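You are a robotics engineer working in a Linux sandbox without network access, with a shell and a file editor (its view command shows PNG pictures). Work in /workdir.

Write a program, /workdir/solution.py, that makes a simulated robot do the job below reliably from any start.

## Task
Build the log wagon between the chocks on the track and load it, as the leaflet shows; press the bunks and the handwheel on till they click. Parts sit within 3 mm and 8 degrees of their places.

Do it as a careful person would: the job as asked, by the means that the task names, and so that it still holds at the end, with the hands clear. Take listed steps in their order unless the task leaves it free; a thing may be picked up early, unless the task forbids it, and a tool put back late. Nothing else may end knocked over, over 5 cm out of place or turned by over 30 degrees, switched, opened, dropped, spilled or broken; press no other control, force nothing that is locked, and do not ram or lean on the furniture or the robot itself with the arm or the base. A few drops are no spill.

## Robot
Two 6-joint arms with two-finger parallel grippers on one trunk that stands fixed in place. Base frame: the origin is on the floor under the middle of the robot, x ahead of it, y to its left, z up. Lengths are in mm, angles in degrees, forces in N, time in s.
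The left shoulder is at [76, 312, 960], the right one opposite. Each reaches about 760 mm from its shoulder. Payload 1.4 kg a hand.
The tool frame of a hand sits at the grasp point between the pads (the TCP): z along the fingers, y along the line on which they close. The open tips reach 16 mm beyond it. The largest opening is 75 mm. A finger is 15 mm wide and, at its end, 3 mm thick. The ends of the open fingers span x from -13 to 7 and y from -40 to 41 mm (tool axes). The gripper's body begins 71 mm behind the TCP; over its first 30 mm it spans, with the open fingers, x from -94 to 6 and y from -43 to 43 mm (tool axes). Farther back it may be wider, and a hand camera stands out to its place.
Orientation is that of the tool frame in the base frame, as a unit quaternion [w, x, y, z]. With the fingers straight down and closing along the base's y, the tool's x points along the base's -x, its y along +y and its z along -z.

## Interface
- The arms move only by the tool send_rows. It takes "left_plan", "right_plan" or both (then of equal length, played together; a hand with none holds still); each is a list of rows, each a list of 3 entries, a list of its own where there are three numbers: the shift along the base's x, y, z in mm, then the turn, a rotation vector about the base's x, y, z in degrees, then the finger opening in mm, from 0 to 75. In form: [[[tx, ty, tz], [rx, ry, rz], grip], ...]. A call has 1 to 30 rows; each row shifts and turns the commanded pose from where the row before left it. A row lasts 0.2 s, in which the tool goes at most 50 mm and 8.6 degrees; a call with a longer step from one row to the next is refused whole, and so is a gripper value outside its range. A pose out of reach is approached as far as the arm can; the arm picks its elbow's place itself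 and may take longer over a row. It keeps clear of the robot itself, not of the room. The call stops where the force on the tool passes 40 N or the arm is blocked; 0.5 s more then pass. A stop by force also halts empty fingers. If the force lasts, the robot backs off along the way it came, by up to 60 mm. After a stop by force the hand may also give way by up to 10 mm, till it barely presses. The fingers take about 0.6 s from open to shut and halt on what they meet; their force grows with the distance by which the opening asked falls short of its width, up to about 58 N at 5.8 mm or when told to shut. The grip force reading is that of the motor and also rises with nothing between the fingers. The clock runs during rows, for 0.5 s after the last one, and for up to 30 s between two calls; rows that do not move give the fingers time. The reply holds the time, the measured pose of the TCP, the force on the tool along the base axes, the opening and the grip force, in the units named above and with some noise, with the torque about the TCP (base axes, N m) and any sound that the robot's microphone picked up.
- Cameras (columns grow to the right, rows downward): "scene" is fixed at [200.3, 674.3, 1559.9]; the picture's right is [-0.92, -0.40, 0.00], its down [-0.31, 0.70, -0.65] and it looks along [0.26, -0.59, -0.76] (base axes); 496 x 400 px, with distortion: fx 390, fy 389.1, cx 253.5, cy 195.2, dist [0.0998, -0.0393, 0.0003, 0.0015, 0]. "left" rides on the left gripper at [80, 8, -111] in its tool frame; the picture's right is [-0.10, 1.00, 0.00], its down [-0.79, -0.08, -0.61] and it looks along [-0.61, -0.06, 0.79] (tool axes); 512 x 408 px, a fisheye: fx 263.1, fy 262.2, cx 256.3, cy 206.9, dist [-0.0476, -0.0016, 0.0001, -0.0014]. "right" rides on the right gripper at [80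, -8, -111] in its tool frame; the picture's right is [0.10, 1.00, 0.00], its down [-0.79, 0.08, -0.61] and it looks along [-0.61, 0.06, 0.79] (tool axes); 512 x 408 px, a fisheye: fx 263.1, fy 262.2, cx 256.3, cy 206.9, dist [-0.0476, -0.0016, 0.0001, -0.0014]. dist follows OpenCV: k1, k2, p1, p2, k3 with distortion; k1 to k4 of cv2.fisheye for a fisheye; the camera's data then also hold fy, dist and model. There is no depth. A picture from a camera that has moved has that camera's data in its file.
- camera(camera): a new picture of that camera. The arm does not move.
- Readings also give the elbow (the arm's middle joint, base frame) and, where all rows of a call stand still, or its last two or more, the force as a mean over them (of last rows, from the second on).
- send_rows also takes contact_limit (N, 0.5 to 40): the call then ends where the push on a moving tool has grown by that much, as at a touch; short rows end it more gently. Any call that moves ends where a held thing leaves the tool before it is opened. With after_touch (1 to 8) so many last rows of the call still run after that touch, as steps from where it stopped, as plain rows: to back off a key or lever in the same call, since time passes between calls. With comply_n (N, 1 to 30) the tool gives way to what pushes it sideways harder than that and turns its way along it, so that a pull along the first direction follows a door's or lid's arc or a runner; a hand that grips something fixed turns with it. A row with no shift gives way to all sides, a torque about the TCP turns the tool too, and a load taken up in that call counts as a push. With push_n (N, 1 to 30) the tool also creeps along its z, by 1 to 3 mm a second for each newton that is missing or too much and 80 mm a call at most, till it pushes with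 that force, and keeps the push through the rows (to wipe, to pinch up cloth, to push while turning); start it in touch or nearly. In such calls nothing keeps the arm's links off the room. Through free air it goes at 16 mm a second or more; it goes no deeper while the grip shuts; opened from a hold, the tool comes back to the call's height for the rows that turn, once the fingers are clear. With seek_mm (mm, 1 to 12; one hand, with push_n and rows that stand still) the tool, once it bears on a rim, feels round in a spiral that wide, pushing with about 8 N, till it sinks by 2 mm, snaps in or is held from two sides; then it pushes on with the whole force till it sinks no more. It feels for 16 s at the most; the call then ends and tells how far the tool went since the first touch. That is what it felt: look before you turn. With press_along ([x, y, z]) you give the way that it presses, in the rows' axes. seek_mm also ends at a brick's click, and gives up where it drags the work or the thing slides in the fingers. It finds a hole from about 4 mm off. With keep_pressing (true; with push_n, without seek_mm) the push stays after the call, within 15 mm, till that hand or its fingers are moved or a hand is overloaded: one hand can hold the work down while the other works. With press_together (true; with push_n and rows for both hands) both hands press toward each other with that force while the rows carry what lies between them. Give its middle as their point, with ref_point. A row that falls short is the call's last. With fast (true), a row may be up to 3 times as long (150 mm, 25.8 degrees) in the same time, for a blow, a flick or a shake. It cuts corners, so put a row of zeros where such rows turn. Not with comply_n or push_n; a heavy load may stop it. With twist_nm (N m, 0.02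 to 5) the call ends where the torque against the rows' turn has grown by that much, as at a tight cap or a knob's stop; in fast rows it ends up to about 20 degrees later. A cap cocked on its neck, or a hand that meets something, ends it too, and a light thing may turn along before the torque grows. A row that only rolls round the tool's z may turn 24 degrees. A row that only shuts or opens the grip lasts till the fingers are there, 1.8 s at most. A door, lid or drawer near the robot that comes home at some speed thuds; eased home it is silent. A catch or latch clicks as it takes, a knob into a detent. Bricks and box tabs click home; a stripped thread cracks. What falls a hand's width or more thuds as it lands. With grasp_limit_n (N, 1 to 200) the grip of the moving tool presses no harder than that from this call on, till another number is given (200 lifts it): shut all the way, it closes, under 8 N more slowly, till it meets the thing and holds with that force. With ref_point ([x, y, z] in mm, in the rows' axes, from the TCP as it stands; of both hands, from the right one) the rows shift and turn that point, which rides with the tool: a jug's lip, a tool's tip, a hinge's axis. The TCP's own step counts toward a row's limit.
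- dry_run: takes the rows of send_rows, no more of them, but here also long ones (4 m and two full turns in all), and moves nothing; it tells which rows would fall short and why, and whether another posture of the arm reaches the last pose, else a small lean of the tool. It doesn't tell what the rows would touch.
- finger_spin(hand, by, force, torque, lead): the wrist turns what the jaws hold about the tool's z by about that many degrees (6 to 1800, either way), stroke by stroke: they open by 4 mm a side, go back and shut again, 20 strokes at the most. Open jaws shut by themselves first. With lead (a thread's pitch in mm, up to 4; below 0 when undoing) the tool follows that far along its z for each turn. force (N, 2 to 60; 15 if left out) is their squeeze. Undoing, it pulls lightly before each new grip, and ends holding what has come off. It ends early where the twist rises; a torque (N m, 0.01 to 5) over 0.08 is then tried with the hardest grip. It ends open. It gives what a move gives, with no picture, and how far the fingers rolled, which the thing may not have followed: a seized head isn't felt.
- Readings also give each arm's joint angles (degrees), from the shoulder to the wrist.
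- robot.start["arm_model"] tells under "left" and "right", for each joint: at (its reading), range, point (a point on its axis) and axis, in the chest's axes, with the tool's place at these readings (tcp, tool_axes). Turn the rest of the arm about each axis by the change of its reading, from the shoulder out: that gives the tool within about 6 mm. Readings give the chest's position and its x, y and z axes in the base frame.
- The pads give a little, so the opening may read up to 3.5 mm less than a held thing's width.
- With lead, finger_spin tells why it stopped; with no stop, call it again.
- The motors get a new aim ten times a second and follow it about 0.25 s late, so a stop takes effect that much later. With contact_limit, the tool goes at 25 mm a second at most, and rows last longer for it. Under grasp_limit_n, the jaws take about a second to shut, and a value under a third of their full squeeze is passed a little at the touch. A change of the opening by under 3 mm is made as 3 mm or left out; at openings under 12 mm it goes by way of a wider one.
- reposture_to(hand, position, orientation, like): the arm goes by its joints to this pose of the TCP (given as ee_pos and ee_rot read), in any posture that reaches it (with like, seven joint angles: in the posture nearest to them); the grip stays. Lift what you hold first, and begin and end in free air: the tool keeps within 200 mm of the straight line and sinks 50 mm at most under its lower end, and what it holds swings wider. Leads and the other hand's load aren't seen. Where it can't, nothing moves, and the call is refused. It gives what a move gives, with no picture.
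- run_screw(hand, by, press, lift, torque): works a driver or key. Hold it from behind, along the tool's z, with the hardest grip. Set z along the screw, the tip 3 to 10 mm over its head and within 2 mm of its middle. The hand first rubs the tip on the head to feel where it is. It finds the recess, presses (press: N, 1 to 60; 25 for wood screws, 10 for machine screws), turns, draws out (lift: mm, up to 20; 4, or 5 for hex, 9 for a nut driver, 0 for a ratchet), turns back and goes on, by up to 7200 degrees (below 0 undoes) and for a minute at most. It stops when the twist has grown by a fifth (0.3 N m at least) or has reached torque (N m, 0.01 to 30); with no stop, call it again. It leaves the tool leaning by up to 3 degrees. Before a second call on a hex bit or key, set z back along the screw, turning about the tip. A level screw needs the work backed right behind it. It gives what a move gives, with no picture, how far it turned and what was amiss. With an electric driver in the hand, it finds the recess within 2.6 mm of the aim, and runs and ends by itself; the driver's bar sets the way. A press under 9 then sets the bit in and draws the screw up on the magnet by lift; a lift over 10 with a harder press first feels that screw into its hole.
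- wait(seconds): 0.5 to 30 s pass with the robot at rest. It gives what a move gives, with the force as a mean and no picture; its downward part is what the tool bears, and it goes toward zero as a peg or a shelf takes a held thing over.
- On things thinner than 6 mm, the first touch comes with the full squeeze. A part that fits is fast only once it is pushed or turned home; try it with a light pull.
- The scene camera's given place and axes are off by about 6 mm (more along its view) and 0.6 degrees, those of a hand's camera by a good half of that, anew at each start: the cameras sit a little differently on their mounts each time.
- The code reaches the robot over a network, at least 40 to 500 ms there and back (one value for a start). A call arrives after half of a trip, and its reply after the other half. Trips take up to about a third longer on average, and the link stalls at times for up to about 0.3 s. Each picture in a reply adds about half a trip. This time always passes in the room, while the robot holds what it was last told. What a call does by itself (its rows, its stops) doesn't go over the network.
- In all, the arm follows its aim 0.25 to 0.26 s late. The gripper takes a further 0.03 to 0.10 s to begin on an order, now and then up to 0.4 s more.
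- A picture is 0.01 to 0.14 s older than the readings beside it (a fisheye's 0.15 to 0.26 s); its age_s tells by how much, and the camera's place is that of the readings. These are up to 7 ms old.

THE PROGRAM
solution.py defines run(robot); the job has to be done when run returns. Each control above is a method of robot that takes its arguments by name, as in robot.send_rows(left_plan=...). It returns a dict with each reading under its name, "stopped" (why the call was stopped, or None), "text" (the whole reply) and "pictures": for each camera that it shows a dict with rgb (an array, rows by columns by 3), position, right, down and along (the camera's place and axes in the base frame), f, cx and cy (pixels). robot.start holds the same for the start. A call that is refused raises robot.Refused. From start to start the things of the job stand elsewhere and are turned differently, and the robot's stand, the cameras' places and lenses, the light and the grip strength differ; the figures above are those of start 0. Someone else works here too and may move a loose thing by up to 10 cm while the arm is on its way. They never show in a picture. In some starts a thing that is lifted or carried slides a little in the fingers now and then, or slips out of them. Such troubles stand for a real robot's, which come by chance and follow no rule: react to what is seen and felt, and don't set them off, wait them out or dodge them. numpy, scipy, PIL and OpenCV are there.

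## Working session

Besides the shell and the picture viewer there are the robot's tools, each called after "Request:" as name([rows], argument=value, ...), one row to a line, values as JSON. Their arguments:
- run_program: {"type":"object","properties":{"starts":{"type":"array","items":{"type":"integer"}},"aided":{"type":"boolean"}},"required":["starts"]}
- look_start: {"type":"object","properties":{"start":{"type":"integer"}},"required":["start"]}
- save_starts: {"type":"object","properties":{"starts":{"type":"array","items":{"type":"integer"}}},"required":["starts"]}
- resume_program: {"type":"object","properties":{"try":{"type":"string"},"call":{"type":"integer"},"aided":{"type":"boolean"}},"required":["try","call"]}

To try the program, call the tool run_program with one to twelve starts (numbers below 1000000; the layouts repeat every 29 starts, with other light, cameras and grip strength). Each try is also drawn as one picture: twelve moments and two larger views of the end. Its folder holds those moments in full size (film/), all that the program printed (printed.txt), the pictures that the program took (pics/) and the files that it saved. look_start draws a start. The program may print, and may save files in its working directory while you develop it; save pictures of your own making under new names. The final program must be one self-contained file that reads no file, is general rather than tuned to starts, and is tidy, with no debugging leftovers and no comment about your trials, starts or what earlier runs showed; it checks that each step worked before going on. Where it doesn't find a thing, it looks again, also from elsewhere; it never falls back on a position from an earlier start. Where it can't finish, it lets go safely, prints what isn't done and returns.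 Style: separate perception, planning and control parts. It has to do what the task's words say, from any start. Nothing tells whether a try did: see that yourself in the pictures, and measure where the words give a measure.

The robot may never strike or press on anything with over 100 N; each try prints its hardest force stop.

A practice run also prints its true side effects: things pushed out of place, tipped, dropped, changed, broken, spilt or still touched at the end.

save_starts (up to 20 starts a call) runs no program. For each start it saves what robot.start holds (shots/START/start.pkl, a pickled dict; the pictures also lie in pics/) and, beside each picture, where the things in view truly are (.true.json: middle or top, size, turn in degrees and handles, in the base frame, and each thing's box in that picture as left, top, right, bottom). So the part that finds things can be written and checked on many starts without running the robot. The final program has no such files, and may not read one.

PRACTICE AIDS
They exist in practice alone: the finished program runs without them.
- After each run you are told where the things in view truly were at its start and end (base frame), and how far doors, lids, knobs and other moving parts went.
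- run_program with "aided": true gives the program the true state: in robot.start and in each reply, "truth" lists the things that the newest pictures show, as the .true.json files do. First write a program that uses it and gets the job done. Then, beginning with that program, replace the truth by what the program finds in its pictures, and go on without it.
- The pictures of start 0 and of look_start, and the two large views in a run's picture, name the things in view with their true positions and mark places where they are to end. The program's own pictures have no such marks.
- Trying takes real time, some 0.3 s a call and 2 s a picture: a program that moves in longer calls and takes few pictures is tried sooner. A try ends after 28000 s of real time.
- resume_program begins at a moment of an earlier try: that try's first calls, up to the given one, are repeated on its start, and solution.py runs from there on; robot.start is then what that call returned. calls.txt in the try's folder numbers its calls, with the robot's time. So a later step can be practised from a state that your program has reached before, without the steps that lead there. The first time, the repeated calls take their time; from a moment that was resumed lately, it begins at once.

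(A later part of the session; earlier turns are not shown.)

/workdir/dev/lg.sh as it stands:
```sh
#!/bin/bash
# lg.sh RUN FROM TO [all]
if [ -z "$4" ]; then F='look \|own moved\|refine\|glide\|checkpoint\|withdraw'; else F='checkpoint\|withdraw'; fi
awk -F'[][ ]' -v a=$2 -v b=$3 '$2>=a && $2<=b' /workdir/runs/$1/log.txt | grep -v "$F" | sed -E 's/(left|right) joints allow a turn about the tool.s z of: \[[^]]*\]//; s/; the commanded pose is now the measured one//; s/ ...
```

```bash
cd /workdir; for s in 4 5 9; do echo "== $s"; grep -A14 Traceback runs/040_start$s/log.txt | head -24 | cut -c1-160; done; for s in 0 2 3 ; do echo "== $s"; grep "PRINT\|PLAN\|RESULT\|search\|drag" runs/040_start$s/log.txt | sed -E 's/ +/ /g' | cut -c1-190; done
```

```text
== 4
[920 255s] Traceback (most recent call last):
  File "solution.py", line 2849, in run
    try: _run(robot)
         ~~~~^^^^^^^
  File "solution.py", line 2718, in run
    job.build()
    ~~~~~~~~~^^
  File "solution.py", line 2575, in build
    self.fill()
    ~~~~~~~~~^^
  File "solution.py", line 2586, in fill
    self.work_on(place)
    ~~~~~~~~~~~~^^^^^^^
  File "solution.py", line 2838, in work_on
    if DBG.n>2000 or DBG.__dict__.get('troubles',0)>11: raise RuntimeError('dev cap')
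== 5
[1781 619s] Traceback (most recent call last):
  File "solution.py", line 2849, in run
    try: _run(robot)
         ~~~~^^^^^^^
  File "solution.py", line 2718, in run
    job.build()
    ~~~~~~~~~^^
  File "solution.py", line 2575, in build
    self.fill()
    ~~~~~~~~~^^
  File "solution.py", line 2586, in fill
    self.work_on(place)
    ~~~~~~~~~~~~^^^^^^^
  File "solution.py", line 2838, in work_on
    if DBG.n>2000 or DBG.__dict__.get('troubles',0)>11: raise RuntimeError('dev cap')
== 9
[2173 1103s] Traceback (most recent call last):
  File "solution.py", line 2849, in run
    try: _run(robot)
         ~~~~^^^^^^^
  File "solution.py", line 2718, in run
    job.build()
    ~~~~~~~~~^^
  File "solution.py", line 2575, in build
    self.fill()
    ~~~~~~~~~^^
  File "solution.py", line 2586, in fill
    self.work_on(place)
    ~~~~~~~~~~~~^^^^^^^
  File "solution.py", line 2838, in work_on
    if DBG.n>2000 or DBG.__dict__.get('troubles',0)>11: raise RuntimeError('dev cap')
== 0
[56 38s] PLAN left wheelset [403.25 -94.42 763.82] left cost 0.4 take [ 0.4 -0.36 -0.84] 22 put [ 0.34 0. -0.94] 14 stage None 0.1s
[105 43s] run RESULT left wheelset [-0.27 0.14 0.69] 0.4
[105 43s] PLAN right wheelset [ 466.85 -171.53 768.44] left cost 1.2 take [ 0.43 -0.3 -0.85] 22 put [ 0.42 -0. -0.91] 14 stage None 0.1s
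[156 48s] run RESULT right wheelset [-0.14 0.25 0.19] 0.9
[156 48s] PLAN frame [509.6 406.46 785.46] left cost 1.6 take [ 0.7 0.06 -0.71] 30 put [-0. -0.71 -0.71] 22 stage None 0.0s
[242 65s] run RESULT frame [ 0.27 -0.95 0.39] 0.5
[242 69s] PLAN left coupler [549.66 322.67 755.62] left cost 2.7 take [-0.02 0.17 -0.98] 34 put [ 0. -0.18 -0.98] 26 stage None 3.4s
[302 77s] PRINT left coupler: the coupler is not where it was
[317 94s] search [571.04 265.31 754.58]
[317 99s] PLAN left coupler [699.06 371.9 747.69] left cost 6.3 take [ 0.62 -0.38 -0.68] 55 put [ 0.61 0.35 -0.71] 51 stage [473.38 223.13 742. ] 4.7s
[340 102s] PLAN left coupler [468.38 220.06 747.2 ] left cost 2.7 take [ 0.25 -0.44 -0.86] 34 put [ 0.01 -0.5 -0.87] 26 stage None 0.7s
[396 112s] run RESULT left coupler [-0.08 0.29 0.13] 0.8
[396 114s] PLAN right coupler [576.28 264.99 754.65] left cost 1.9 take [ 0. -0.5 -0.87] 29 put [ 0. -0.5 -0.87] 19 stage [422.88 95.56 754.66] 1.5s
[592 270s] search [750.27 94.72 819.42]
[592 271s] PLAN right coupler NONE 0.8s
[595 272s] PRINT right coupler: the coupler is not where it was
[785 448s] search None
[785 449s] PLAN right coupler NONE 0.8s
[788 450s] PRINT right coupler: the coupler is not where it was
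[876 536s] search [587.19 222.46 778.61]
[876 538s] PLAN right coupler NONE 2.0s
[876 571s] PRINT right coupler: there is no way to take a coupler
[876 573s] PLAN right coupler NONE 2.3s
[876 606s] PRINT right coupler: there is no way to take a coupler
[876 609s] PLAN right coupler NONE 2.0s
[876 642s] PRINT right coupler: there is no way to take a coupler
[876 644s] PLAN right coupler NONE 2.2s
[876 678s] PRINT right coupler: there is no way to take a coupler
[876 680s] PLAN right coupler NONE 2.1s
[876 713s] PRINT right coupler: there is no way to take a coupler
[876 715s] PLAN right coupler NONE 1.9s
[876 746s] PRINT right coupler: there is no way to take a coupler
[876 748s] PLAN right coupler NONE 1.8s
[876 779s] PRINT right coupler: there is no way to take a coupler
[876 781s] PLAN right coupler NONE 1.9s
[876 814s] PRINT right coupler: there is no way to take a coupler
[876 816s] PLAN right coupler NONE 2.1s
[876 849s] PRINT right coupler: there is no way to take a coupler
[877 849s] PRINT Not done: right coupler, left bunk, right bunk, handwheel, far stake of the right bunk, far stake of the left bunk, near stake of the right bunk, near stake of the left bunk
[877 849s] PRINT calls 877 cpu 849
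== 2
[55 35s] PLAN left wheelset [280.51 4.41 763.21] left cost 0.4 take [ 0.24 -0.51 -0.83] 22 put [ 0.34 -0. -0.94] 14 stage None 0.4s
[101 40s] run RESULT left wheelset [-0.35 0.35 -0.13] 0.6
[101 40s] PLAN right wheelset [ 310.14 -108.28 768.54] right cost 0.5 take [ 0.24 -0.01 -0.97] 22 put [ 0.26 0.17 -0.95] 14 stage None 0.1s
[183 48s] run RESULT right wheelset [-0.09 0.37 0.52] 0.9
[183 48s] PLAN frame [357.71 437.18 785.12] left cost 0.0 take [ 0.17 -0.01 -0.98] 30 put [-0. -0.17 -0.98] 22 stage None 0.0s
[239 59s] run RESULT frame [-1.04 -0.69 0.53] 0.1
[239 59s] PLAN left coupler [499.9 342.25 755.26] left cost 0.7 take [-0.01 0. -1. ] 34 put [-0. 0. -1.] 26 stage None 0.8s
[291 67s] run RESULT left coupler [-2.19 -0.01 1.31] 9.3
[291 67s] PLAN left coupler [445.13 269.37 803.5 ] left cost 0.7 take [ 0.02 -0.49 -0.87] 34 put [ 0. -0.34 -0.94] 26 stage None 0.5s
[299 68s] PRINT left coupler: the coupler is not where it was
[306 86s] search [445.07 269.41 796.25]
[306 88s] PLAN right coupler [413.11 363.32 755.41] left cost 2.4 take [-0. -0.18 -0.98] 34 put [ 0. -0.18 -0.98] 26 stage None 2.7s
[354 96s] run RESULT right coupler [-1.39 0.29 0.23] 5.5
[354 98s] PLAN left bunk [ 288.44 -221.68 756.76] right cost 1.2 take [ 0. 0.01 -1. ] 34 put [ 0. 0. -1.] 30 stage [326.64 54.48 742. ] 1.5s
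[379 100s] PLAN left bunk [328. 53.51 749.02] left cost 0.3 take [ 0.18 0. -0.98] 34 put [ 0.17 0. -0.99] 26 stage None 0.1s
[433 107s] run RESULT left bunk [-0.01 -0.06 0.37] 0.3
[433 108s] PLAN right bunk [ 309.52 -162.17 756.41] right cost 1.1 take [ 0.17 0.01 -0.98] 34 put [ 0.15 -0.09 -0.98] 30 stage [326.64 54.48 742. ] 1.4s
[460 110s] PLAN right bunk [326.77 54.31 749.07] left cost 0.4 take [ 0.3 -0.17 -0.94] 34 put [ 0.34 -0. -0.94] 26 stage None 0.1s
[500 116s] run RESULT right bunk [-0.06 -0.02 0.25] 0.1
[500 116s] PLAN handwheel [699.56 364.56 748.12] left cost 2.3 take [ 0.61 0.08 -0.79] 42 put [ 0.63 -0.11 -0.77] 38 stage [346.64 104.48 742. ] 0.8s
[525 120s] PLAN handwheel [346.52 104.25 748.45] right cost 0.7 take [-0.19 0.27 -0.94] 42 put [-0.12 0.32 -0.94] 34 stage None 0.2s
[693 165s] PRINT handwheel: the frame is not where it was
[710 173s] search [446.51 143.84 774.58]
[1007 241s] PRINT handwheel: the handwheel does not go in
[1023 244s] PLAN handwheel [252.71 31.63 753.59] right cost 0.6 take [-0.18 0.15 -0.97] 42 put [-0.08 0.16 -0.98] 34 stage None 0.0s
[1034 245s] PRINT handwheel: the fingers shut to 9 mm on the handwheel
[1050 249s] search [259.44 23.35 756.59]
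[1050 260s] PLAN handwheel [259.24 23.24 750.09] left cost 2.9 take [ 0. 0. -1.] 41 put [ 0. -0. -1.] 31 stage [296.86 153.4 755.12] 10.3s
[1088 266s] search [296.97 156.88 756.21]
[1088 276s] PLAN handwheel [296.63 156.61 749.73] left cost 2.7 take [ 0.09 0.15 -0.98] 41 put [-0. -0.17 -0.98] 31 stage [296.81 153.19 755.21] 10.3s
[1127 282s] search [296.25 152.07 756.48]
[1127 293s] PLAN handwheel [295.65 151.77 750.01] left cost 2.7 take [ 0. -0. -1.] 40 put [-0. -0. -1.] 30 stage [296.61 153.04 755.3 ] 10.4s
[1164 301s] search [298.12 157.49 756.21]
[1164 312s] PLAN handwheel [297.84 157.14 749.73] left cost 2.7 take [ 0.12 0.12 -0.98] 40 put [-0.04 -0.17 -0.98] 30 stage [296.9 153.16 755.21] 11.3s
[1179 313s] PRINT handwheel: the left arm was stopped: stopped in row 1 (left hand): the held thing left the tool; the commanded pose is now the measured one
[1192 318s] search [272.14 182.37 756.19]
[1192 328s] PLAN handwheel [271.95 182.04 749.7 ] left cost 2.7 take [ 0.09 -0.15 -0.98] 41 put [ 0.15 -0.09 -0.98] 31 stage [296.97 153.99 755.19] 10.6s
[1219 330s] PRINT Not done: handwheel, far stake of the right bunk, far stake of the left bunk, near stake of the right bunk, near stake of the left bunk, far log, near log, top log
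[1219 330s] PRINT calls 1219 cpu 330
== 3
[56 37s] PLAN left wheelset [ 406.15 -140.07 763.88] left cost 0.8 take [ 0.5 -0.35 -0.79] 22 put [ 0.42 -0. -0.91] 14 stage None 0.2s
[117 43s] run RESULT left wheelset [-0.17 0.35 0.4 ] 0.5
[117 43s] PLAN right wheelset [ 476.14 -214.59 768.41] right cost 0.7 take [ 0.5 0.05 -0.87] 22 put [ 0.5 0.15 -0.85] 14 stage None 0.0s
[182 50s] run RESULT right wheelset [0.39 0.42 0.14] 0.8
[182 50s] PLAN frame [540.23 362.37 785.24] left cost 4.0 take [ 0.82 -0.04 -0.57] 30 put [ 0.03 -0.82 -0.57] 22 stage None 0.0s
[237 60s] run RESULT frame [ 0.31 -0.31 0.47] 0.2
[237 61s] PLAN left coupler [586.92 285.77 755.83] left cost 5.7 take [ 0.54 -0.16 -0.82] 34 put [ 0.07 -0.57 -0.82] 26 stage None 0.6s
[274 65s] PRINT left coupler: the left arm was stopped: out of reach
[292 67s] PLAN frame [598.83 49.4 816.73] right cost 4.7 take [ 0.05 0.84 -0.53] 30 put [ 0. 0.91 -0.42] 22 stage None 0.0s
[296 68s] PRINT frame: the frame is not where it was
[310 81s] search [597.91 44.81 774.61]
[310 82s] PLAN left coupler [446.15 68.2 747.74] left cost 5.2 take [-0.12 -0.09 -0.99] 34 put [ 0.09 -0.17 -0.98] 26 stage None 0.5s
[314 82s] PRINT left coupler: the coupler is not where it was
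[327 88s] search [452.58 55.4 741.71]
[327 88s] PLAN left coupler [452.5 55.5 747.71] left cost 5.5 take [-0.24 -0.44 -0.86] 34 put [ 0.05 -0.5 -0.87] 26 stage None 0.5s
[400 96s] run RESULT left coupler [ 0.6 -0.19 -1.13] 1.0
[400 96s] PLAN right coupler NONE 0.2s
[409 98s] drag [-66.37 -22.24 0. ]
[415 107s] search [799.13 341.25 741.68]
[415 107s] PLAN right coupler NONE 0.2s
[423 109s] drag [-66.39 -22.2 0. ]
[429 119s] search [798.57 340.95 741.46]
[429 119s] PLAN right coupler NONE 0.2s
[437 120s] drag [-66.4 -22.16 0. ]
[443 129s] search [797.97 340.86 741.52]
[443 129s] PLAN right coupler NONE 0.1s
[451 130s] drag [-49.91 -3. 0. ]
[457 132s] search [796.94 340.95 741.44]
[457 132s] PLAN right coupler NONE 0.2s
[465 134s] drag [-49.91 -3.01 0. ]
[471 141s] search [797.04 340.72 741.29]
[471 141s] PLAN right coupler NONE 0.2s
[479 143s] drag [-49.91 -2.99 0. ]
[485 149s] search [796.07 340.68 741.29]
[485 149s] PLAN right coupler NONE 0.2s
[493 150s] drag [-49.91 -2.99 0. ]
[499 157s] search [795.42 340.83 741.22]
[499 157s] PLAN right coupler NONE 0.2s
[507 159s] drag [-49.91 -3. 0. ]
[513 164s] search [793.48 340.66 741.33]
[514 164s] PRINT Not done: right coupler, left bunk, right bunk, handwheel, far stake of the right bunk, far stake of the left bunk, near stake of the right bunk, near stake of the left bunk
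[514 164s] PRINT calls 514 cpu 164
```

```bash
cd /workdir; for s in 4 5 6 24 26; do echo "== $s"; grep "PRINT\|search\|drag\|RESULT\|stopped" runs/040_start$s/log.txt | sed -E 's/ +/ /g; s/run RESULT//; s/ [0-9]+s\]/]/' | cut -c1-130; done
```

```text
== 4
[104]  left wheelset [-0.53 -0.01 0.64] 0.9
[177]  right wheelset [ 1. -0.41 0.46] 0.4
[232]  frame [ 0.58 -0.77 0.23] 0.3
[285]  left coupler [-0.12 0.09 -0.99] 4.4
[332]  right coupler [-0.6 0.2 -0.01] 0.8
[400]  left bunk [-0.08 -0. 0.21] 0.3
[462] >> send_rows {'push_n': 25, 'press_along': [0, 0, -1], 'seek_mm': 3} stopped in row 3 (right hand): it sank and bears again,
[467]  right bunk [ 0.18 -0.07 0.35] 0.3
[471] PRINT handwheel: the handwheel is not where it was
[477] search [612.67 328.7 742.01]
[550] >> send_rows {'push_n': 25, 'press_along': [0, 0, -1], 'seek_mm': 3} stopped in row 3 (right hand): it sank and bears again,
[558]  handwheel [ 0.66 -0.29 0.46] 0.7
[614]  far stake of the right bunk [-0.32 0.1 -0.2 ] 0.3
[665]  far stake of the left bunk [-0.16 -0.43 -0.43] 0.3
[712]  near stake of the right bunk [-0.38 0.34 -1.06] 0.6
[758]  near stake of the left bunk [-0.23 -0.33 -0.87] 0.2
[806]  far log [-0.26 0.79 0.11] 0.6
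[855]  near log [-2.04 -0.25 0.22] 0.5
[906]  top log [-0.25 1.37 -1.22] 0.3
[918] PRINT near log: there is no way to take a log
[918] PRINT near log: there is no way to take a log
[918] PRINT near log: there is no way to take a log
[918] PRINT near log: there is no way to take a log
[918] PRINT near log: there is no way to take a log
[918] PRINT near log: there is no way to take a log
[918] PRINT near log: there is no way to take a log
[918] PRINT near log: there is no way to take a log
[918] PRINT near log: there is no way to take a log
[918] PRINT near log: there is no way to take a log
[918] PRINT near log: there is no way to take a log
[920] PRINT CRASH File "solution.py", line 2575, in build
[920] PRINT calls 920 cpu 255
== 5
[101]  left wheelset [-0.52 0.12 0.71] 0.6
[151]  right wheelset [0.03 0.42 0.36] 0.6
[215]  frame [-0.24 -0.27 0.57] 0.1
[273]  left coupler [-0.64 0.22 0.47] 0.6
[375]  right coupler [-0.28 0.05 -0.09] 1.4
[438] >> send_rows {'push_n': 25, 'press_along': [0, 0, -1], 'seek_mm': 3} stopped in row 3 (left hand): it sank and bears again, 
[443]  left bunk [-0.08 -0.1 0.25] 0.3
[495] >> send_rows {'push_n': 25, 'press_along': [0, 0, -1], 'seek_mm': 3} stopped in row 3 (right hand): it sank and bears again,
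[500]  right bunk [ 0.26 -0.29 0.57] 0.4
[692] PRINT handwheel: the frame is not where it was
[710] search [534.46 98.76 774.32]
[813]  frame [0.2 0.16 0.64] 0.4
[863]  handwheel [ 0.66 -0.32 0.6 ] 0.7
[1070]  far stake of the right bunk [ 0.34 -1.02 -0.13] 0.7
[1124]  far stake of the left bunk [2.39 0.67 2.63] 13.9
[1231]  far stake of the left bunk [ 0.03 0.25 -0.64] 0.3
[1245] PRINT near stake of the right bunk: the near stake of the right bunk can't be put in with this grip
[1245] PRINT near stake of the right bunk: the near stake of the right bunk can't be put in with this grip
[1265] PRINT near stake of the right bunk: the stake is not where it was
[1279] search [380.83 103.16 745.5 ]
[1283] PRINT near stake of the right bunk: the stake is not where it was
[1296] search [470.09 177.51 745.35]
[1300] PRINT near stake of the right bunk: the stake is not where it was
[1313] search [360.05 34.06 745.7 ]
[1415]  near stake of the right bunk [ 0.04 0.01 -0.13] 0.4
[1495]  near stake of the left bunk [-0.48 -0.34 -0.39] 0.5
[1575]  far log [ 0.71 -1.1 -0.22] 0.1
[1632]  near log [-0.82 -1.65 0.32] 0.4
[1744]  top log [ 1.02 -0.47 -0.16] 0.8
[1756] PRINT last look: the stake is not where it was
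[1780] search [501.54 160.88 784.23]
[1780] PRINT far stake of the right bunk: there is no way to take a stake
[1780] PRINT far stake of the right bunk: there is no way to take a stake
[1780] PRINT far stake of the right bunk: there is no way to take a stake
[1780] PRINT far stake of the right bunk: there is no way to take a stake
[1780] PRINT far stake of the right bunk: there is no way to take a stake
[1781] PRINT CRASH File "solution.py", line 2575, in build
[1781] PRINT calls 1781 cpu 619
== 6
[102]  left wheelset [0.38 0.4 0.49] 0.4
[151]  right wheelset [-0.37 0.16 0.21] 1.3
[215]  frame [-0.98 -0.55 0.65] 0.3
[271]  left coupler [-0.18 0.28 -0.35] 0.3
[366]  right coupler [ 0.24 -0.19 -0.06] 0.6
[402] >> send_rows {'push_n': 25, 'press_along': [0, 0, -1], 'seek_mm': 3} stopped in row 3 (left hand): it sank and bears again, 
[407]  left bunk [-0.04 0.02 0.31] 0.3
[423] >> send_rows {} stopped in row 1 (right hand): the force on the tool passed its limit at 40 N (the readings are from after t
[423] PRINT right bunk: the left arm was stopped: stopped in row 1 (right hand): the force on the tool passed its limit at 40 N (t
[424] >> send_rows {} stopped in row 3 (right hand): the force on the tool passed its limit at 40 N (the readings are from after t
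[429] >> send_rows {} stopped in row 6 (right hand): the force on the tool passed its limit at 40 N (the readings are from after t
[429] PRINT right bunk: the right arm was stopped: stopped in row 6 (right hand): the force on the tool passed its limit at 40 N (
[430] >> send_rows {} stopped in row 6 (right hand): the force on the tool passed its limit at 40 N (the readings are from after t
[505]  right bunk [ 0.03 -0.26 0.29] 1.2
[585]  handwheel [ 0.23 -0.13 0.11] 0.4
[632]  far stake of the right bunk [-0.23 -0.02 -0.59] 0.2
[676]  far stake of the left bunk [-0.11 0.1 -0.78] 0.2
[729]  near stake of the right bunk [-0.07 0.23 -0.84] 0.8
[807]  near stake of the left bunk [ 0.34 0.09 -0.39] 0.1
[868]  far log [-0.07 -0.93 0.05] 0.6
[924]  near log [ 0.4 -0.56 -0.29] 0.6
[950] >> send_rows {} stopped in row 6 (right hand): the force on the tool passed its limit at 40 N (the readings are from after t
[950] PRINT top log: the right arm was stopped: stopped in row 6 (right hand): the force on the tool passed its limit at 40 N (the
[951] >> send_rows {} stopped in row 5 (right hand): the force on the tool passed its limit at 40 N (the readings are from after t
[952] >> send_rows {} stopped in row 3 (right hand): the force on the tool passed its limit at 40 N (the readings are from after t
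[952] PRINT top log: the right arm was stopped: stopped in row 3 (right hand): the force on the tool passed its limit at 40 N (the
[953] >> send_rows {} stopped in row 6 (right hand): the force on the tool passed its limit at 40 N (the readings are from after t
[1016]  top log [-0.74 -0.55 -0.6 ] 0.9
[1031] PRINT The wagon is built and loaded.
[1031] PRINT calls 1031 cpu 207
== 24
[135]  left wheelset [-0.7 0.06 0.87] 0.7
[187]  right wheelset [-0.1 0.29 0.24] 0.7
[215] PRINT frame: the frame is not where it was
[217] PRINT frame: the left arm was stopped: out of reach
[252] PRINT frame: the frame is not where it was
[267] >> send_rows {} stopped in row 20 (left hand): the force on the tool passed its limit at 44 N (the readings are from after t
[267] PRINT frame: the left arm was stopped: stopped in row 20 (left hand): the force on the tool passed its limit at 44 N (the re
[268] >> send_rows {} stopped in row 6 (left hand): the force on the tool passed its limit at 44 N (the readings are from after th
[269] >> send_rows {} stopped in row 18 (left hand): the arm was blocked; the commanded pose is now the measured one right joints 
[269] PRINT frame: the right arm was stopped: stopped in row 18 (left hand): the arm was blocked; the commanded pose is now the me
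[297] PRINT frame: the frame is not where it was
[332] PRINT frame: the frame is not where it was
[337] PRINT frame: the frame is not where it was
[434] PRINT frame: the frame is not where it was
[440] PRINT frame: the left arm was stopped: out of reach
[441] PRINT frame: there is no room to set the frame down
[444] PRINT Not done: frame, left coupler, right coupler, left bunk, right bunk, handwheel, far stake of the right bunk, far stake
[444] PRINT calls 444 cpu 120
== 26
[112]  left wheelset [-0.32 0. 0.54] 0.7
[160]  right wheelset [-0.07 0.5 0.43] 0.6
[213]  frame [-0.16 1.05 0.02] 0.2
[259]  left coupler [-0.5 0.15 -0.79] 7.9
[364]  right coupler [-0.27 -0.08 -0.28] 1.1
[403] >> send_rows {'push_n': 25, 'press_along': [0, 0, -1], 'seek_mm': 3} stopped in row 3 (right hand): it sank and bears again,
[408]  left bunk [ 0.18 -0.06 0.45] 0.5
[603] PRINT right bunk: the right bunk does not go in
[608] PRINT right bunk: the bunk is not where it was
[681] PRINT right bunk: the bunk is not where it was
[709] PRINT right bunk: the bunk is not where it was
[726] search [455.16 -13.31 774.32]
[950] PRINT right bunk: the right bunk does not go in
[1157] PRINT right bunk: the right bunk does not go in
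[1223] PRINT right bunk: the bunk is not where it was
[1231] PRINT right bunk: the bunk is not where it was
[1266] PRINT right bunk: the bunk is not where it was
[1274] PRINT right bunk: the bunk is not where it was
[1293] PRINT Not done: right bunk, handwheel, far stake of the right bunk, far stake of the left bunk, near stake of the right bun
[1293] PRINT calls 1293 cpu 222
```

```bash
cd /workdir; W=330 dev/lg.sh 040_start6 405 432 a; W=330 dev/lg.sh 040_start6 924 955 a | grep -v "look\|own moved"
```

```text
405 let_go [-0.4 0.2 -1.7]
407 look 406 left share 0.90 innov [ 0. 1.51 -0.12 0.15 -0.01 0.12] doubt 0.27
407 look 407 right share 0.95 innov [-0.11 0.02 -0.19 -0.01 -0. 0.02] doubt 0.33
407 bunk 0.77/114 0.78/118 own moved [-1.13 -0.77 0.44 -0.48 0.59 -0.17] at [540.64 206.96 815.84]
407 frame 0.65/675 0.83/370 own moved [ 0.13 0.8 0.16 -0.01 0.01 0.07] at [540.63 154.93 774.53]
407 run RESULT left bunk [-0.04 0.02 0.31] 0.3
407 PLAN right bunk [ 416.19 -227.39 756.83] right cost 1.7 take [ 0.63 -0.13 -0.77] 34 put [ 0.64 -0. -0.77] 26 stage None 0.1s
411 look 411 right share 0.96 innov [ 0.79 0.28 1.33 0.33 -0.48 0.27] doubt 0.27
411 bunk 0.86/108 own moved [-0.5 -0.1 0.25 -0.19 0.01 0.01] at [ 415.68 -227.52 750.08]
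414 look 414 right share 0.95 innov [ 0.29 -0.47 0.73 0.14 -0.03 0.22] doubt 0.24
414 bunk 0.80/81 own moved [ 0.23 -0.01 0.03 0.45 -0.31 -0.03] at [ 415.91 -227.53 750.11]
417 glide right left -1.0 off [-0.47 -0.23] F [-2.8 -1.2 0.9] 3 calls
420 look 420 right share 0.96 innov [-0.12 -0.44 -0.33 0.06 0.01 -0.01] doubt 0.24
420 bunk 0.78/75 own moved [ 0.17 0.04 0.07 -0.58 0.19 -0.23] at [ 416.09 -227.89 774.09]
420 take opening 17.2
423 >> send_rows {} stopped in row 1 (right hand): the force on the tool passed its limit at 40 N (the readings are from after the stop) / stops so far: 1, the hardest at 40 N / stopped in row 1 (right hand): the force on the tool passed its limit at 40 N (the readings are from after the stop); the commanded pose is now the meas
423 PRINT right bunk: the left arm was stopped: stopped in row 1 (right hand): the force on the tool passed its limit at 40 N (the readings are from after the stop)
424 >> send_rows {} stopped in row 3 (right hand): the force on the tool passed its limit at 40 N (the readings are from after the stop) / stops so far: 2, the hardest at 40 N / stopped in row 3 (right hand): the force on the tool passed its limit at 40 N (the readings are from after the stop); the commanded pose is now the meas
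425 >> send_rows {} None / stops so far: 2, the hardest at 40 N
426 >> send_rows {} None / stops so far: 2, the hardest at 40 N
428 look 427 right share 0.75 innov [-3.85 -6.48 -2.9 -0.14 0.22 0.09] doubt 0.33
428 look 428 left share 0.78 innov [ 0.5 0.19 1.16 -0.23 -0.22 -0.32] doubt 0.63
428 bunk 0.71/75 0.41/128 own moved [ 0.67 -0.2 -0.92 0.53 -0.1 0.02] at [539.04 101.34 849.75]
428 frame 0.83/590 0.60/632 own moved [-0. 1.69 -0.49 -0.28 0.02 0.06] at [542.42 155.12 774.09]
429 >> send_rows {} stopped in row 6 (right hand): the force on the tool passed its limit at 40 N (the readings are from after the stop) / stops so far: 3, the hardest at 40 N / stopped in row 6 (right hand): the force on the tool passed its limit at 40 N (the readings are from after the stop); the commanded pose is now the meas
429 PRINT right bunk: the right arm was stopped: stopped in row 6 (right hand): the force on the tool passed its limit at 40 N (the readings are from after the stop)
430 >> send_rows {} stopped in row 6 (right hand): the force on the tool passed its limit at 40 N (the readings are from after the stop) / stops so far: 4, the hardest at 40 N / stopped in row 6 (right hand): the force on the tool passed its limit at 40 N (the readings are from after the stop); the commanded pose is now the meas
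431 >> send_rows {} None / stops so far: 4, the hardest at 40 N
432 >> send_rows {} None / stops so far: 4, the hardest at 40 N
924 run RESULT near log [ 0.4 -0.56 -0.29] 0.6
924 PLAN top log [ 613.94 -120.78 765.41] right cost 2.8 take [ 0.11 0.76 -0.64] 46 put [ 0.11 0.76 -0.63] 38 stage None 0.6s
925 >> send_rows {} None / stops so far: 4, the hardest at 40 N
926 >> send_rows {} None / stops so far: 4, the hardest at 40 N
927 >> send_rows {} None / stops so far: 4, the hardest at 40 N
929 >> send_rows {} None / stops so far: 4, the hardest at 40 N
930 >> send_rows {} None / stops so far: 4, the hardest at 40 N
932 >> send_rows {} None / stops so far: 4, the hardest at 40 N
933 >> send_rows {} None / stops so far: 4, the hardest at 40 N
934 >> send_rows {} None / stops so far: 4, the hardest at 40 N
935 >> send_rows {} None / stops so far: 4, the hardest at 40 N
936 >> send_rows {} None / stops so far: 4, the hardest at 40 N
936 glide right left -0.9 off [-0.58 0.21] F [1.7 0. 1.3] 5 calls
937 >> send_rows {'grasp_limit_n': 200} None / stops so far: 4, the hardest at 40 N
938 >> send_rows {} None / stops so far: 4, the hardest at 40 N
939 take opening 28.6
940 >> send_rows {} None / stops so far: 4, the hardest at 40 N
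941 >> send_rows {} None / stops so far: 4, the hardest at 40 N
942 >> send_rows {} None / stops so far: 4, the hardest at 40 N
945 >> send_rows {} None / stops so far: 4, the hardest at 40 N
947 glide right left -1.8 off [-0.53 -4.9 ] F [ 5. 3.3 -0.1] 0 calls
948 >> send_rows {} None / stops so far: 4, the hardest at 40 N
949 >> send_rows {} None / stops so far: 4, the hardest at 40 N
949 glide right left -2.7 off [ 0.18 -3.78] F [4.9 3.4 0.2] 2 calls
950 >> send_rows {} stopped in row 6 (right hand): the force on the tool passed its limit at 40 N (the readings are from after the stop) / stops so far: 5, the hardest at 40 N / stopped in row 6 (right hand): the force on the tool passed its limit at 40 N (the readings are from after the stop); the commanded pose is now the meas
950 PRINT top log: the right arm was stopped: stopped in row 6 (right hand): the force on the tool passed its limit at 40 N (the readings are from after the stop)
951 >> send_rows {} stopped in row 5 (right hand): the force on the tool passed its limit at 40 N (the readings are from after the stop) / stops so far: 6, the hardest at 40 N / stopped in row 5 (right hand): the force on the tool passed its limit at 40 N (the readings are from after the stop); the commanded pose is now the meas
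952 >> send_rows {} stopped in row 3 (right hand): the force on the tool passed its limit at 40 N (the readings are from after the stop) / stops so far: 7, the hardest at 40 N / stopped in row 3 (right hand): the force on the tool passed its limit at 40 N (the readings are from after the stop); the commanded pose is now the meas
952 PRINT top log: the right arm was stopped: stopped in row 3 (right hand): the force on the tool passed its limit at 40 N (the readings are from after the stop)
953 >> send_rows {} stopped in row 6 (right hand): the force on the tool passed its limit at 40 N (the readings are from after the stop) / stops so far: 8, the hardest at 40 N / stopped in row 6 (right hand): the force on the tool passed its limit at 40 N (the readings are from after the stop); the commanded pose is now the meas
954 >> send_rows {} None / stops so far: 8, the hardest at 40 N
955 >> send_rows {} None / stops so far: 8, the hardest at 40 N
```

```bash
cd /workdir; cat src/30_arm.py src/40_paths.py
```

```text
# ======================================================================================================
# The arms' geometry, and how their true poses differ from their readings
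# ======================================================================================================

JOINTS = [0, 1, 3, 4, 5, 6]


def read_pose(reading, side):
    w, x, y, z = reading[side + "_ee_rot"]
    return pose(reading[side + "_ee_pos"], Rotation.from_quat([x, y, z, w]).as_matrix())


class Kinematics:
    """Six joints: one upright, three parallel, and two that cross in the wrist."""

    def __init__(self, start, side):
        model = start["arm_model"][side]
        chest = pose(start["chest position"], np.array(start["chest axes"]).T)
        self.rest = np.array(model["at"])[JOINTS]
        self.limits = np.array(model["range"])[JOINTS]
        self.points = apply(chest, np.array(model["point"])[JOINTS])
        self.axes = unit(np.array(model["axis"])[JOINTS] @ chest[:3, :3].T)
        self.tool = chest @ pose(model["tcp"], np.array(model["tool_axes"]).T)
        self.tool[:3, :3] = Rotation.from_matrix(self.tool[:3, :3]).as_matrix()
        self.wrist = self.points[5] + self.axes[5] * ((self.points[4] - self.points[5]) @ self.axes[5])
        self.plane = np.cross(self.axes[0], self.axes[1]) + 1j * self.axes[0]
        self.links = np.diff(self.points[1:4] @ self.plane)
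        self.straight = self.rest[2] + np.degrees(np.angle(self.links[0] / self.links[1]))

    def chain(self, q):
        """Tool poses, and the joints' points and axes, for an array of joint angles."""
        q = np.radians(np.asarray(q, float) - self.rest)
        t = np.broadcast_to(np.eye(4), q.shape[:-1] + (4, 4))
        points, axes = [], []
        for k in range(6):
            points.append(t[..., :3, :3] @ self.points[k] + t[..., :3, 3])
            axes.append(t[..., :3, :3] @ self.axes[k])
            step = np.zeros(t.shape) + np.eye(4)
            step[..., :3, :3] = turns(self.axes[k], q[..., k])
            step[..., :3, 3] = self.points[k] - step[..., :3, :3] @ self.points[k]
            t = t @ step
        return t @ self.tool, np.stack(points, -2), np.stack(axes, -2)

    def forward(self, q):
        return self.chain(q)[0]

    def solve(self, t):
        """Joint angles, elbow up, for an array of tool poses; the elbow is straight where one is too far."""
        def angle(axis, a, b):
            return np.arctan2(np.cross(a, b) @ axis, (a * b).sum(-1) - (a @ axis) * (b @ axis))

        up, normal, bend, roll = self.axes[[0, 1, 4, 5]]
        move = np.asarray(t) @ inverse(self.tool)
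        wrist = move[..., :3, :3] @ self.wrist + move[..., :3, 3] - self.points[0]
        swing = angle(up, self.wrist - self.points[0], wrist)
        back = turns(up, -swing)
        wrist, rot = (back @ wrist[..., None])[..., 0] + self.points[0], back @ move[..., :3, :3]
        rest = angle(bend, normal, roll)
        flex = np.sign(rest) * np.arccos(np.clip(rot @ roll @ normal, -1, 1)) - rest
        pitch = angle(normal, turns(bend, flex) @ roll, rot @ roll)
        twist = angle(roll, bend, turns(bend, -flex) @ turns(normal, -pitch) @ rot @ bend)
        target = (wrist - turns(normal, pitch) @ (self.wrist - self.points[3]) - self.points[1]) @ self.plane
        a, b = self.links
        cosine = (np.abs(target) ** 2 - abs(a) ** 2 - abs(b) ** 2) / (2 * abs(a * b))
        elbow = np.angle(a / b) + np.arccos(np.clip(cosine, -1, 1))
        shoulder = np.angle(target / (a + b * np.exp(1j * elbow)))
        change = np.stack([swing, shoulder, elbow, pitch - shoulder - elbow, flex, twist], -1)
        middle = self.limits.mean(1)
        return middle + wrapped(self.rest + np.degrees(change) - middle)

    def spare(self, q):
        """Degrees left to the nearest joint limit; a nearly straight elbow counts as one."""
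        low = np.maximum(self.limits[:, 0], [-180, -180, self.straight + 10, -180, 20, -180])
        high = np.minimum(self.limits[:, 1], [180, 180, 180, 180, 160, 180])
        return np.minimum(q - low, high - q).min(-1)


class Calibration:
    """Learns, picture by picture, where an arm's camera truly is when the motors give a reading.

    The state holds the joints' offsets, their sag under gravity, the offset of the mat's coordinates,
    an error of the camera's mount, and a remainder that holds only near the present posture."""

    MASSES = (1.5, 1.0, 0.5, 0.4, 0.7)
    REMAINDER = np.r_[[1.0] * 3, np.radians([0.3] * 3)]
    ORIGIN = slice(12, 15)

    def __init__(self, kinematics):
        self.kinematics, self.mount, self.posture = kinematics, np.eye(4), None
        self.state = np.r_[np.zeros(6), 0, 0.03, 0.08, 0.4, 0.6, 0, np.zeros(15)]
        spread = np.r_[0.5, 0.6, 0.45, 2.5, 2.2, 2.6, 0.01, 0.05, 0.07, 0.35, 0.9, 0.6, 20, 20, 2,
                       [0.5] * 3, np.radians([0.5] * 3), self.REMAINDER]
        self.covariance = np.diag(spread ** 2)

    def _gravity(self, tool, points, axes):
        centres = [*(points[1:4] + points[2:5]) / 2, points[5], apply(tool, (-45, 0, -90))]
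        return np.array([sum(axes[j] @ np.cross(centres[k] - points[j], -9.81e-3 * self.MASSES[k] * EZ)
                             for k in range(max(j - 1, 0), 5)) for j in range(6)])

    def _near(self, q):
        return 1.0 if self.posture is None else np.exp(-(np.linalg.norm(q - self.posture) / 45) ** 2)

    def _predict(self, read):
        """The camera's pose at a reading of the tool's pose, and its derivative by the state."""
        q = self.kinematics.solve(read)
        plain = self.kinematics.chain(q)
        load = self._gravity(*plain)
        tool, points, axes = self.kinematics.chain(q + self.state[:6] + self.state[6:12] * load)
        camera = tool @ inverse(plain[0]) @ read @ self.mount @ nudged(np.eye(4), self.state[15:21])
        joints = np.radians(np.c_[np.cross(axes, camera[:3, 3] - points), axes].T)
        jacobian = np.c_[joints, joints * load, np.eye(6, 3), np.kron(np.eye(2), camera[:3, :3]), np.eye(6)]
        return nudged(shifted(camera, self.state[self.ORIGIN]), self._near(q) * self.state[21:]), jacobian

    def share_origin(self, other):
        """Takes over what the other arm has learnt of the mat's coordinates."""
        k = self.ORIGIN
        self.state[k], self.covariance[k, k] = other.state[k], other.covariance[k, k] + np.eye(3)

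    def tool(self, read):
        return self._predict(read)[0] @ inverse(self.mount)

    def reading_for(self, tool):
        read = tool
        for _ in range(3):
            read = read @ inverse(self.tool(read)) @ tool
        return read

    def expect(self, read):
        """The camera's pose at this reading, with its covariance."""
        q = self.kinematics.solve(read)
        kept = 0.95 * self._near(q)
        self.state[21:] *= kept / 0.95
        self.covariance[21:] *= kept
        self.covariance[:, 21:] *= kept
        self.covariance[21:, 21:] += np.diag((1 - kept ** 2) * self.REMAINDER ** 2)
        self.posture = q
        camera, jacobian = self._predict(read)
        return camera, jacobian @ self.covariance @ jacobian.T

    def learn(self, read, camera, covariance):
        """Takes in the camera's pose and its covariance, as they are once a picture has been fitted."""
        state, spread = self.state.copy(), self.covariance
        for _ in range(3):
            expected, jacobian = self._predict(read)
            before = jacobian @ spread @ jacobian.T
            gain = spread @ jacobian.T @ np.linalg.inv(before)
            self.state = state + gain @ (difference(camera, expected) + jacobian @ (self.state - state))
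        values, vectors = np.linalg.eigh(before - covariance)
        self.covariance = spread - gain @ (vectors * np.maximum(values, 0)) @ vectors.T @ gain.T
# ======================================================================================================
# Planning: room for the arm
# ======================================================================================================

DOWN = np.diag([-1.0, 1.0, -1.0])
PARKED = np.array([-28.0, 5, 104, 60, 90, 0])
PLINTH = box((-200, 166), both_ways(440), (0, 908))


def finger_spheres():
    """Rows of (x, distance from the pad's plane, z, radius, margin) that fill a finger."""
    rows, z = [], Fingers.Z[-1] - 1.2
    while z > Fingers.Z[0]:
        radius = np.interp(z, Fingers.Z, Fingers.THICK) / 2
        front, back = Fingers.FRONT - radius, np.interp(z, Fingers.Z, Fingers.BACK) + radius
        margin = np.interp(z, (-40, 8), (2.5, 0.5))
        rows += [(x, radius, z, radius, margin) for x in np.linspace(back, front, int((front - back) / radius / 2) + 2)]
        z -= 1.7 * radius
    return np.array(rows)


FINGER_SPHERES = finger_spheres()


class Arm:
    """An arm as the planner sees it: true joint angles, in the mat's coordinates."""

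    def __init__(self, start, side):
        self.side = side
        self.kinematics = Kinematics(start, side)
        self.calibration = Calibration(self.kinematics)

    @property
    def origin(self):
        return self.calibration.state[Calibration.ORIGIN]

    @property
    def mount(self):
        return self.calibration.mount

    @property
    def base(self):
        return self.kinematics.points[0] + self.origin

    def solve(self, tools):
        return self.kinematics.solve(pose(-self.origin) @ tools)

    def forward(self, q):
        return pose(self.origin) @ self.kinematics.forward(q)

    def spare(self, q):
        return self.kinematics.spare(q - self.calibration.state[:6] * [0, 0, 0, 1, 1, 1])

    def spheres(self, q, opening):
        """Spheres that fill the arm at an array of postures: centres, radii, and the margins they want."""
        tool, points, axes = self.kinematics.chain(q)
        fingers = [FINGER_SPHERES * [1, side, 1, 1, 1] + [0, side * opening / 2, 0, 0, 0] for side in SIDES]
        lens = self.mount[:3, 3]
        body = [(x, y, -80, 13, 2) for x in np.linspace(-82, -6, 4) for y in np.linspace(-34, 34, 5)]
        body += [(-44, 0, z, 33, 4) for z in (-110, -135, -160)] + [(-80, 0, -102, 20, 3)]
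        body += [(*p, 6, 3) for p in np.linspace((-5, 0, -125), lens - 12 * self.mount[:3, 2], 7)[:-1]]
        body += [(*lens - 12 * self.mount[:3, 2], 17, 2)]
        hand = np.concatenate([*fingers, body])
        centres = hand[:, :3] @ tool[..., :3, :3].swapaxes(-1, -2) + tool[..., None, :3, 3]
        links = [points[..., a, :] + share * (points[..., a + 1, :] - points[..., a, :])
                 for a in (1, 2) for share in np.linspace(0.2, 1, 5)]
        links += [points[..., 4, :], points[..., 4, :] - 30 * axes[..., 4, :]]
        return (np.concatenate([centres, np.stack(links, -2)], -2) + self.origin,
                np.r_[hand[:, 3], [44] * 10, 36, 36], np.r_[hand[:, 4], [8] * 12])

    def solids(self, q, opening):
        """The arm as an obstacle for the other one."""
        tool, points, axes = self.kinematics.chain(q)
        hand = union([Fingers(opening).body, box((-95, 8), both_ways(max(opening / 2 + 26, 47)), (-95, -60)),
                      cylinder((-44, 0, -90), (-44, 0, -200), 34),
                      box((-20, 104), self.mount[1, 3] + np.array([-16, 16]), (-138, -100))])
        links = [cylinder(points[k] - 40 * unit(points[k + 1] - points[k]),
                          points[k + 1] + 40 * unit(points[k + 1] - points[k]), 45) for k in (1, 2)]
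        links.append(cylinder(points[4] + 30 * axes[4], points[4] - 70 * axes[4], 36))
        return (hand.at(tool) + union(links)).at(pose(self.origin))

    def own_room(self, q):
        """Room between the hand and the robot's plinth and upper arm, which the robot judges by its readings."""
        tool, points, axes = self.kinematics.chain(q - self.calibration.state[:6])
        hand = np.array([(-44, 0, -110, 37), (-44, 0, -160, 37), (-80, 0, -102, 23), (0, 0, -20, 45), (0, 0, -70, 40),
                         (*self.mount[:3, 3] - 12 * self.mount[:3, 2], 19)])
        centres = hand[:, :3] @ tool[:, :3, :3].swapaxes(1, 2) + tool[:, None, :3, 3]
        centres = np.concatenate([centres, points[:, 3:5], (points[:, 4] - 30 * axes[:, 4])[:, None]], 1)
        shoulder, link = points[:, 1:2], points[:, 2:3] - points[:, 1:2]
        along = np.clip(((centres - shoulder) * link).sum(2) / (link * link).sum(2), -0.2, 1)
        to_link = np.linalg.norm(centres - shoulder - along[..., None] * link, axis=2) - 58
        to_plinth = PLINTH.distance(centres.reshape(-1, 3)).reshape(len(q), -1)
        return (np.minimum(to_link, to_plinth) - np.r_[hand[:, 3], 52, 44, 44]).min(1)

    def clearance(self, q, opening, obstacles, load=None):
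        """Room (mm) beyond the margins, for each of a list of postures; load is points in the tool's axes."""
        centres, radii, margins = self.spheres(q, opening)
        need = radii + margins
        room = self.own_room(q)
        room[room >= 0] = 30.0
        if load is not None:
            tools = self.forward(q)
            centres = np.concatenate([centres, load @ tools[:, :3, :3].swapaxes(1, 2) + tools[:, None, :3, 3]], 1)
            need = np.r_[need, np.zeros(len(load))]
        low, high = centres.min(0), centres.max(0)
        for group in np.array_split(np.argsort(need), 4):
            a, b = low[group].min(0), high[group].max(0)
            near = obstacles.near((a + b) / 2, np.linalg.norm(b - a) / 2 + need[group].max() + 30)
            distance = near.distance(centres[:, group].reshape(-1, 3)).reshape(len(q), -1)
            room = np.minimum(room, (distance - need[group]).min(1))
        return room


def plan_path(arm, start, goal, opening, obstacles, load=None, roundabout=True):
    """Postures that lead from start to goal with room to spare, or None."""
    ends, sway = np.array([start, goal]), np.array([1, 1, 0.7, 0.5, 0.5, 0.4])
    end_room = arm.clearance(ends, opening, obstacles, load)
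    end_tools = arm.forward(ends)

    def roomy(q):
        away = np.linalg.norm(arm.forward(q)[:, None, :3, 3] - end_tools[:, :3, 3], axis=2)
        need = np.minimum((np.minimum(end_room, 0.5 * end_room) - 0.5 + 0.15 * away).min(1), 14)
        return arm.clearance(q, opening, obstacles, load) >= need

    def free(a, b):
        q = np.linspace(a, b, int(np.abs((b - a) * sway).max() / 1.5) + 2)
        return all(roomy(part).all() for part in (q[::5], q))

    if free(start, goal):
        return [goal]
    lifts = np.pad([(-4, -2, 4), (-9, 0, 4), (-16, 5, 4), (-25, 16, 0), (-38, 32, 0), (-55, 50, 0)], ((0, 0), (1, 2)))
    nodes = np.concatenate([*ends[:, None] + lifts, *(arm.solve(pose(height * EZ) @ end_tools) for height in (25, 60, 120))])
    scatter = np.random.default_rng(0).normal(size=(160, 6)) * np.linspace(4, 22, 160)[:, None] / sway
    for vias in (nodes, np.r_[nodes, np.resize(np.r_[ends, ends, nodes[4:8]], scatter.shape) + scatter])[:1 + roundabout]:
        vias = vias[(arm.spare(vias) > -3) & (vias[:, 2] < 150)]
        route = shortest_route(np.concatenate([ends, vias[roomy(vias)] if len(vias) else vias]), sway, free)
        if route is not None:
            return route
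    return None


def shortest_route(nodes, scale, free):
    """The nodes after the first on the shortest free way to the second, or None; legs are judged only when needed."""
    lengths = np.linalg.norm((nodes[:, None] - nodes) * scale, axis=2) + 3
    judged = {}
    for _ in range(300):
        before = csgraph.dijkstra(lengths, indices=1, return_predecessors=True)[1]
        if before[0] < 0:
            break
        route = [0]
        while route[-1] != 1:
            route.append(before[route[-1]])
        for a, b in zip(route, route[1:]):
            if (a, b) not in judged:
                judged[a, b] = judged[b, a] = free(nodes[a], nodes[b])
            if not judged[a, b]:
                lengths[a, b] = lengths[b, a] = 0
                break
        else:
            return list(nodes[route[1:]])
    return None


def parked(arm, room):
    """A posture in which the arm is folded up and swung as far aside as the room allows."""
    postures = PARKED + np.outer(np.arange(0, 41, 5), np.eye(6)[0])
    return postures[np.argmax(arm.clearance(postures, 75, room) > 12)]


def plan_views(arm, target, opening, obstacles, distance, elevation, azimuths=(0,), fault=None):
    """Postures from which the camera sees the target from about one of those ways, the best first.

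    Azimuth 0 is from the shoulder. fault tells what else speaks against a place of the camera."""
    bearing = np.degrees(np.arctan2(*(target - arm.base)[1::-1]))
    tools, costs = [], []
    asides = sorted({azimuth + aside for azimuth in azimuths for aside in (0, -20, 20, -40, 40)})
    slopes = [slope for slope in elevation - np.array([0, 10, 20, 32, -10, -20]) if 14 < slope < 86]
    for far, slope, aside in itertools.product((1.0, 1.2, 1.5, 1.9), slopes, asides):
        heading = about(EZ, bearing + aside)
        eye = target - far * distance * heading @ about(EY, slope) @ EX
        cost = 6 * (far - 1) + ((slope - elevation) / 16) ** 2 + (np.abs(aside - np.array(azimuths)).min() / 35) ** 2
        cost += fault(eye) if fault else 0
        for off in (12, 22, 32):
            rot = heading @ about(EY, slope - off - np.degrees(np.arcsin(arm.mount[2, 2]))) @ DOWN
            tools.append(pose(eye - rot @ arm.mount[:3, 3], rot))
            costs.append(cost + ((off - 22) / 16) ** 2)
    q = arm.solve(np.array(tools))
    order = np.argsort(costs + (np.maximum(q[:, 0] - 45, 0) / 12) ** 2)
    order = order[(arm.spare(q[order]) > 8) & (q[order, 2] < 140)]
    for batch in np.array_split(order, len(order) // 12 + 1) if len(order) else ():
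        yield from q[batch[(arm.clearance(q[batch], opening, obstacles) > 12) & (arm.own_room(q[batch]) > 8)]]
```

```bash
cd /workdir; cat dev/off.py; sed -n 420,426p runs/040_start6/calls.txt | cut -c1-400; ls runs/040_start6
```

```text
exec(open('/workdir/dev/data.py').read())
exec(open('/workdir/dev/dbg.py').read())
sys.tracebacklimit=6
print=builtins.print
def say(*a): builtins.print(*a)
def checkpoint(w,name): pass
420 669.2 s camera
421 676.3 s send_rows
422 681.5 s send_rows
423 682.6 s send_rows
424 683.7 s send_rows
425 685.4 s send_rows
426 690.1 s send_rows
calls.txt
cp_0055.pkl
cp_0102.pkl
cp_0151.pkl
cp_0215.pkl
cp_0271.pkl
cp_0295.pkl
cp_0366.pkl
cp_0407.pkl
cp_0424.pkl
cp_0430.pkl
cp_0446.pkl
cp_0505.pkl
cp_0528.pkl
cp_0585.pkl
cp_0632.pkl
cp_0676.pkl
cp_0729.pkl
cp_0807.pkl
cp_0868.pkl
cp_0924.pkl
cp_0951.pkl
cp_0953.pkl
cp_0969.pkl
f
film
film.png
lens.pkl
log.txt
o
pics
printed.txt
solution.py
w
```

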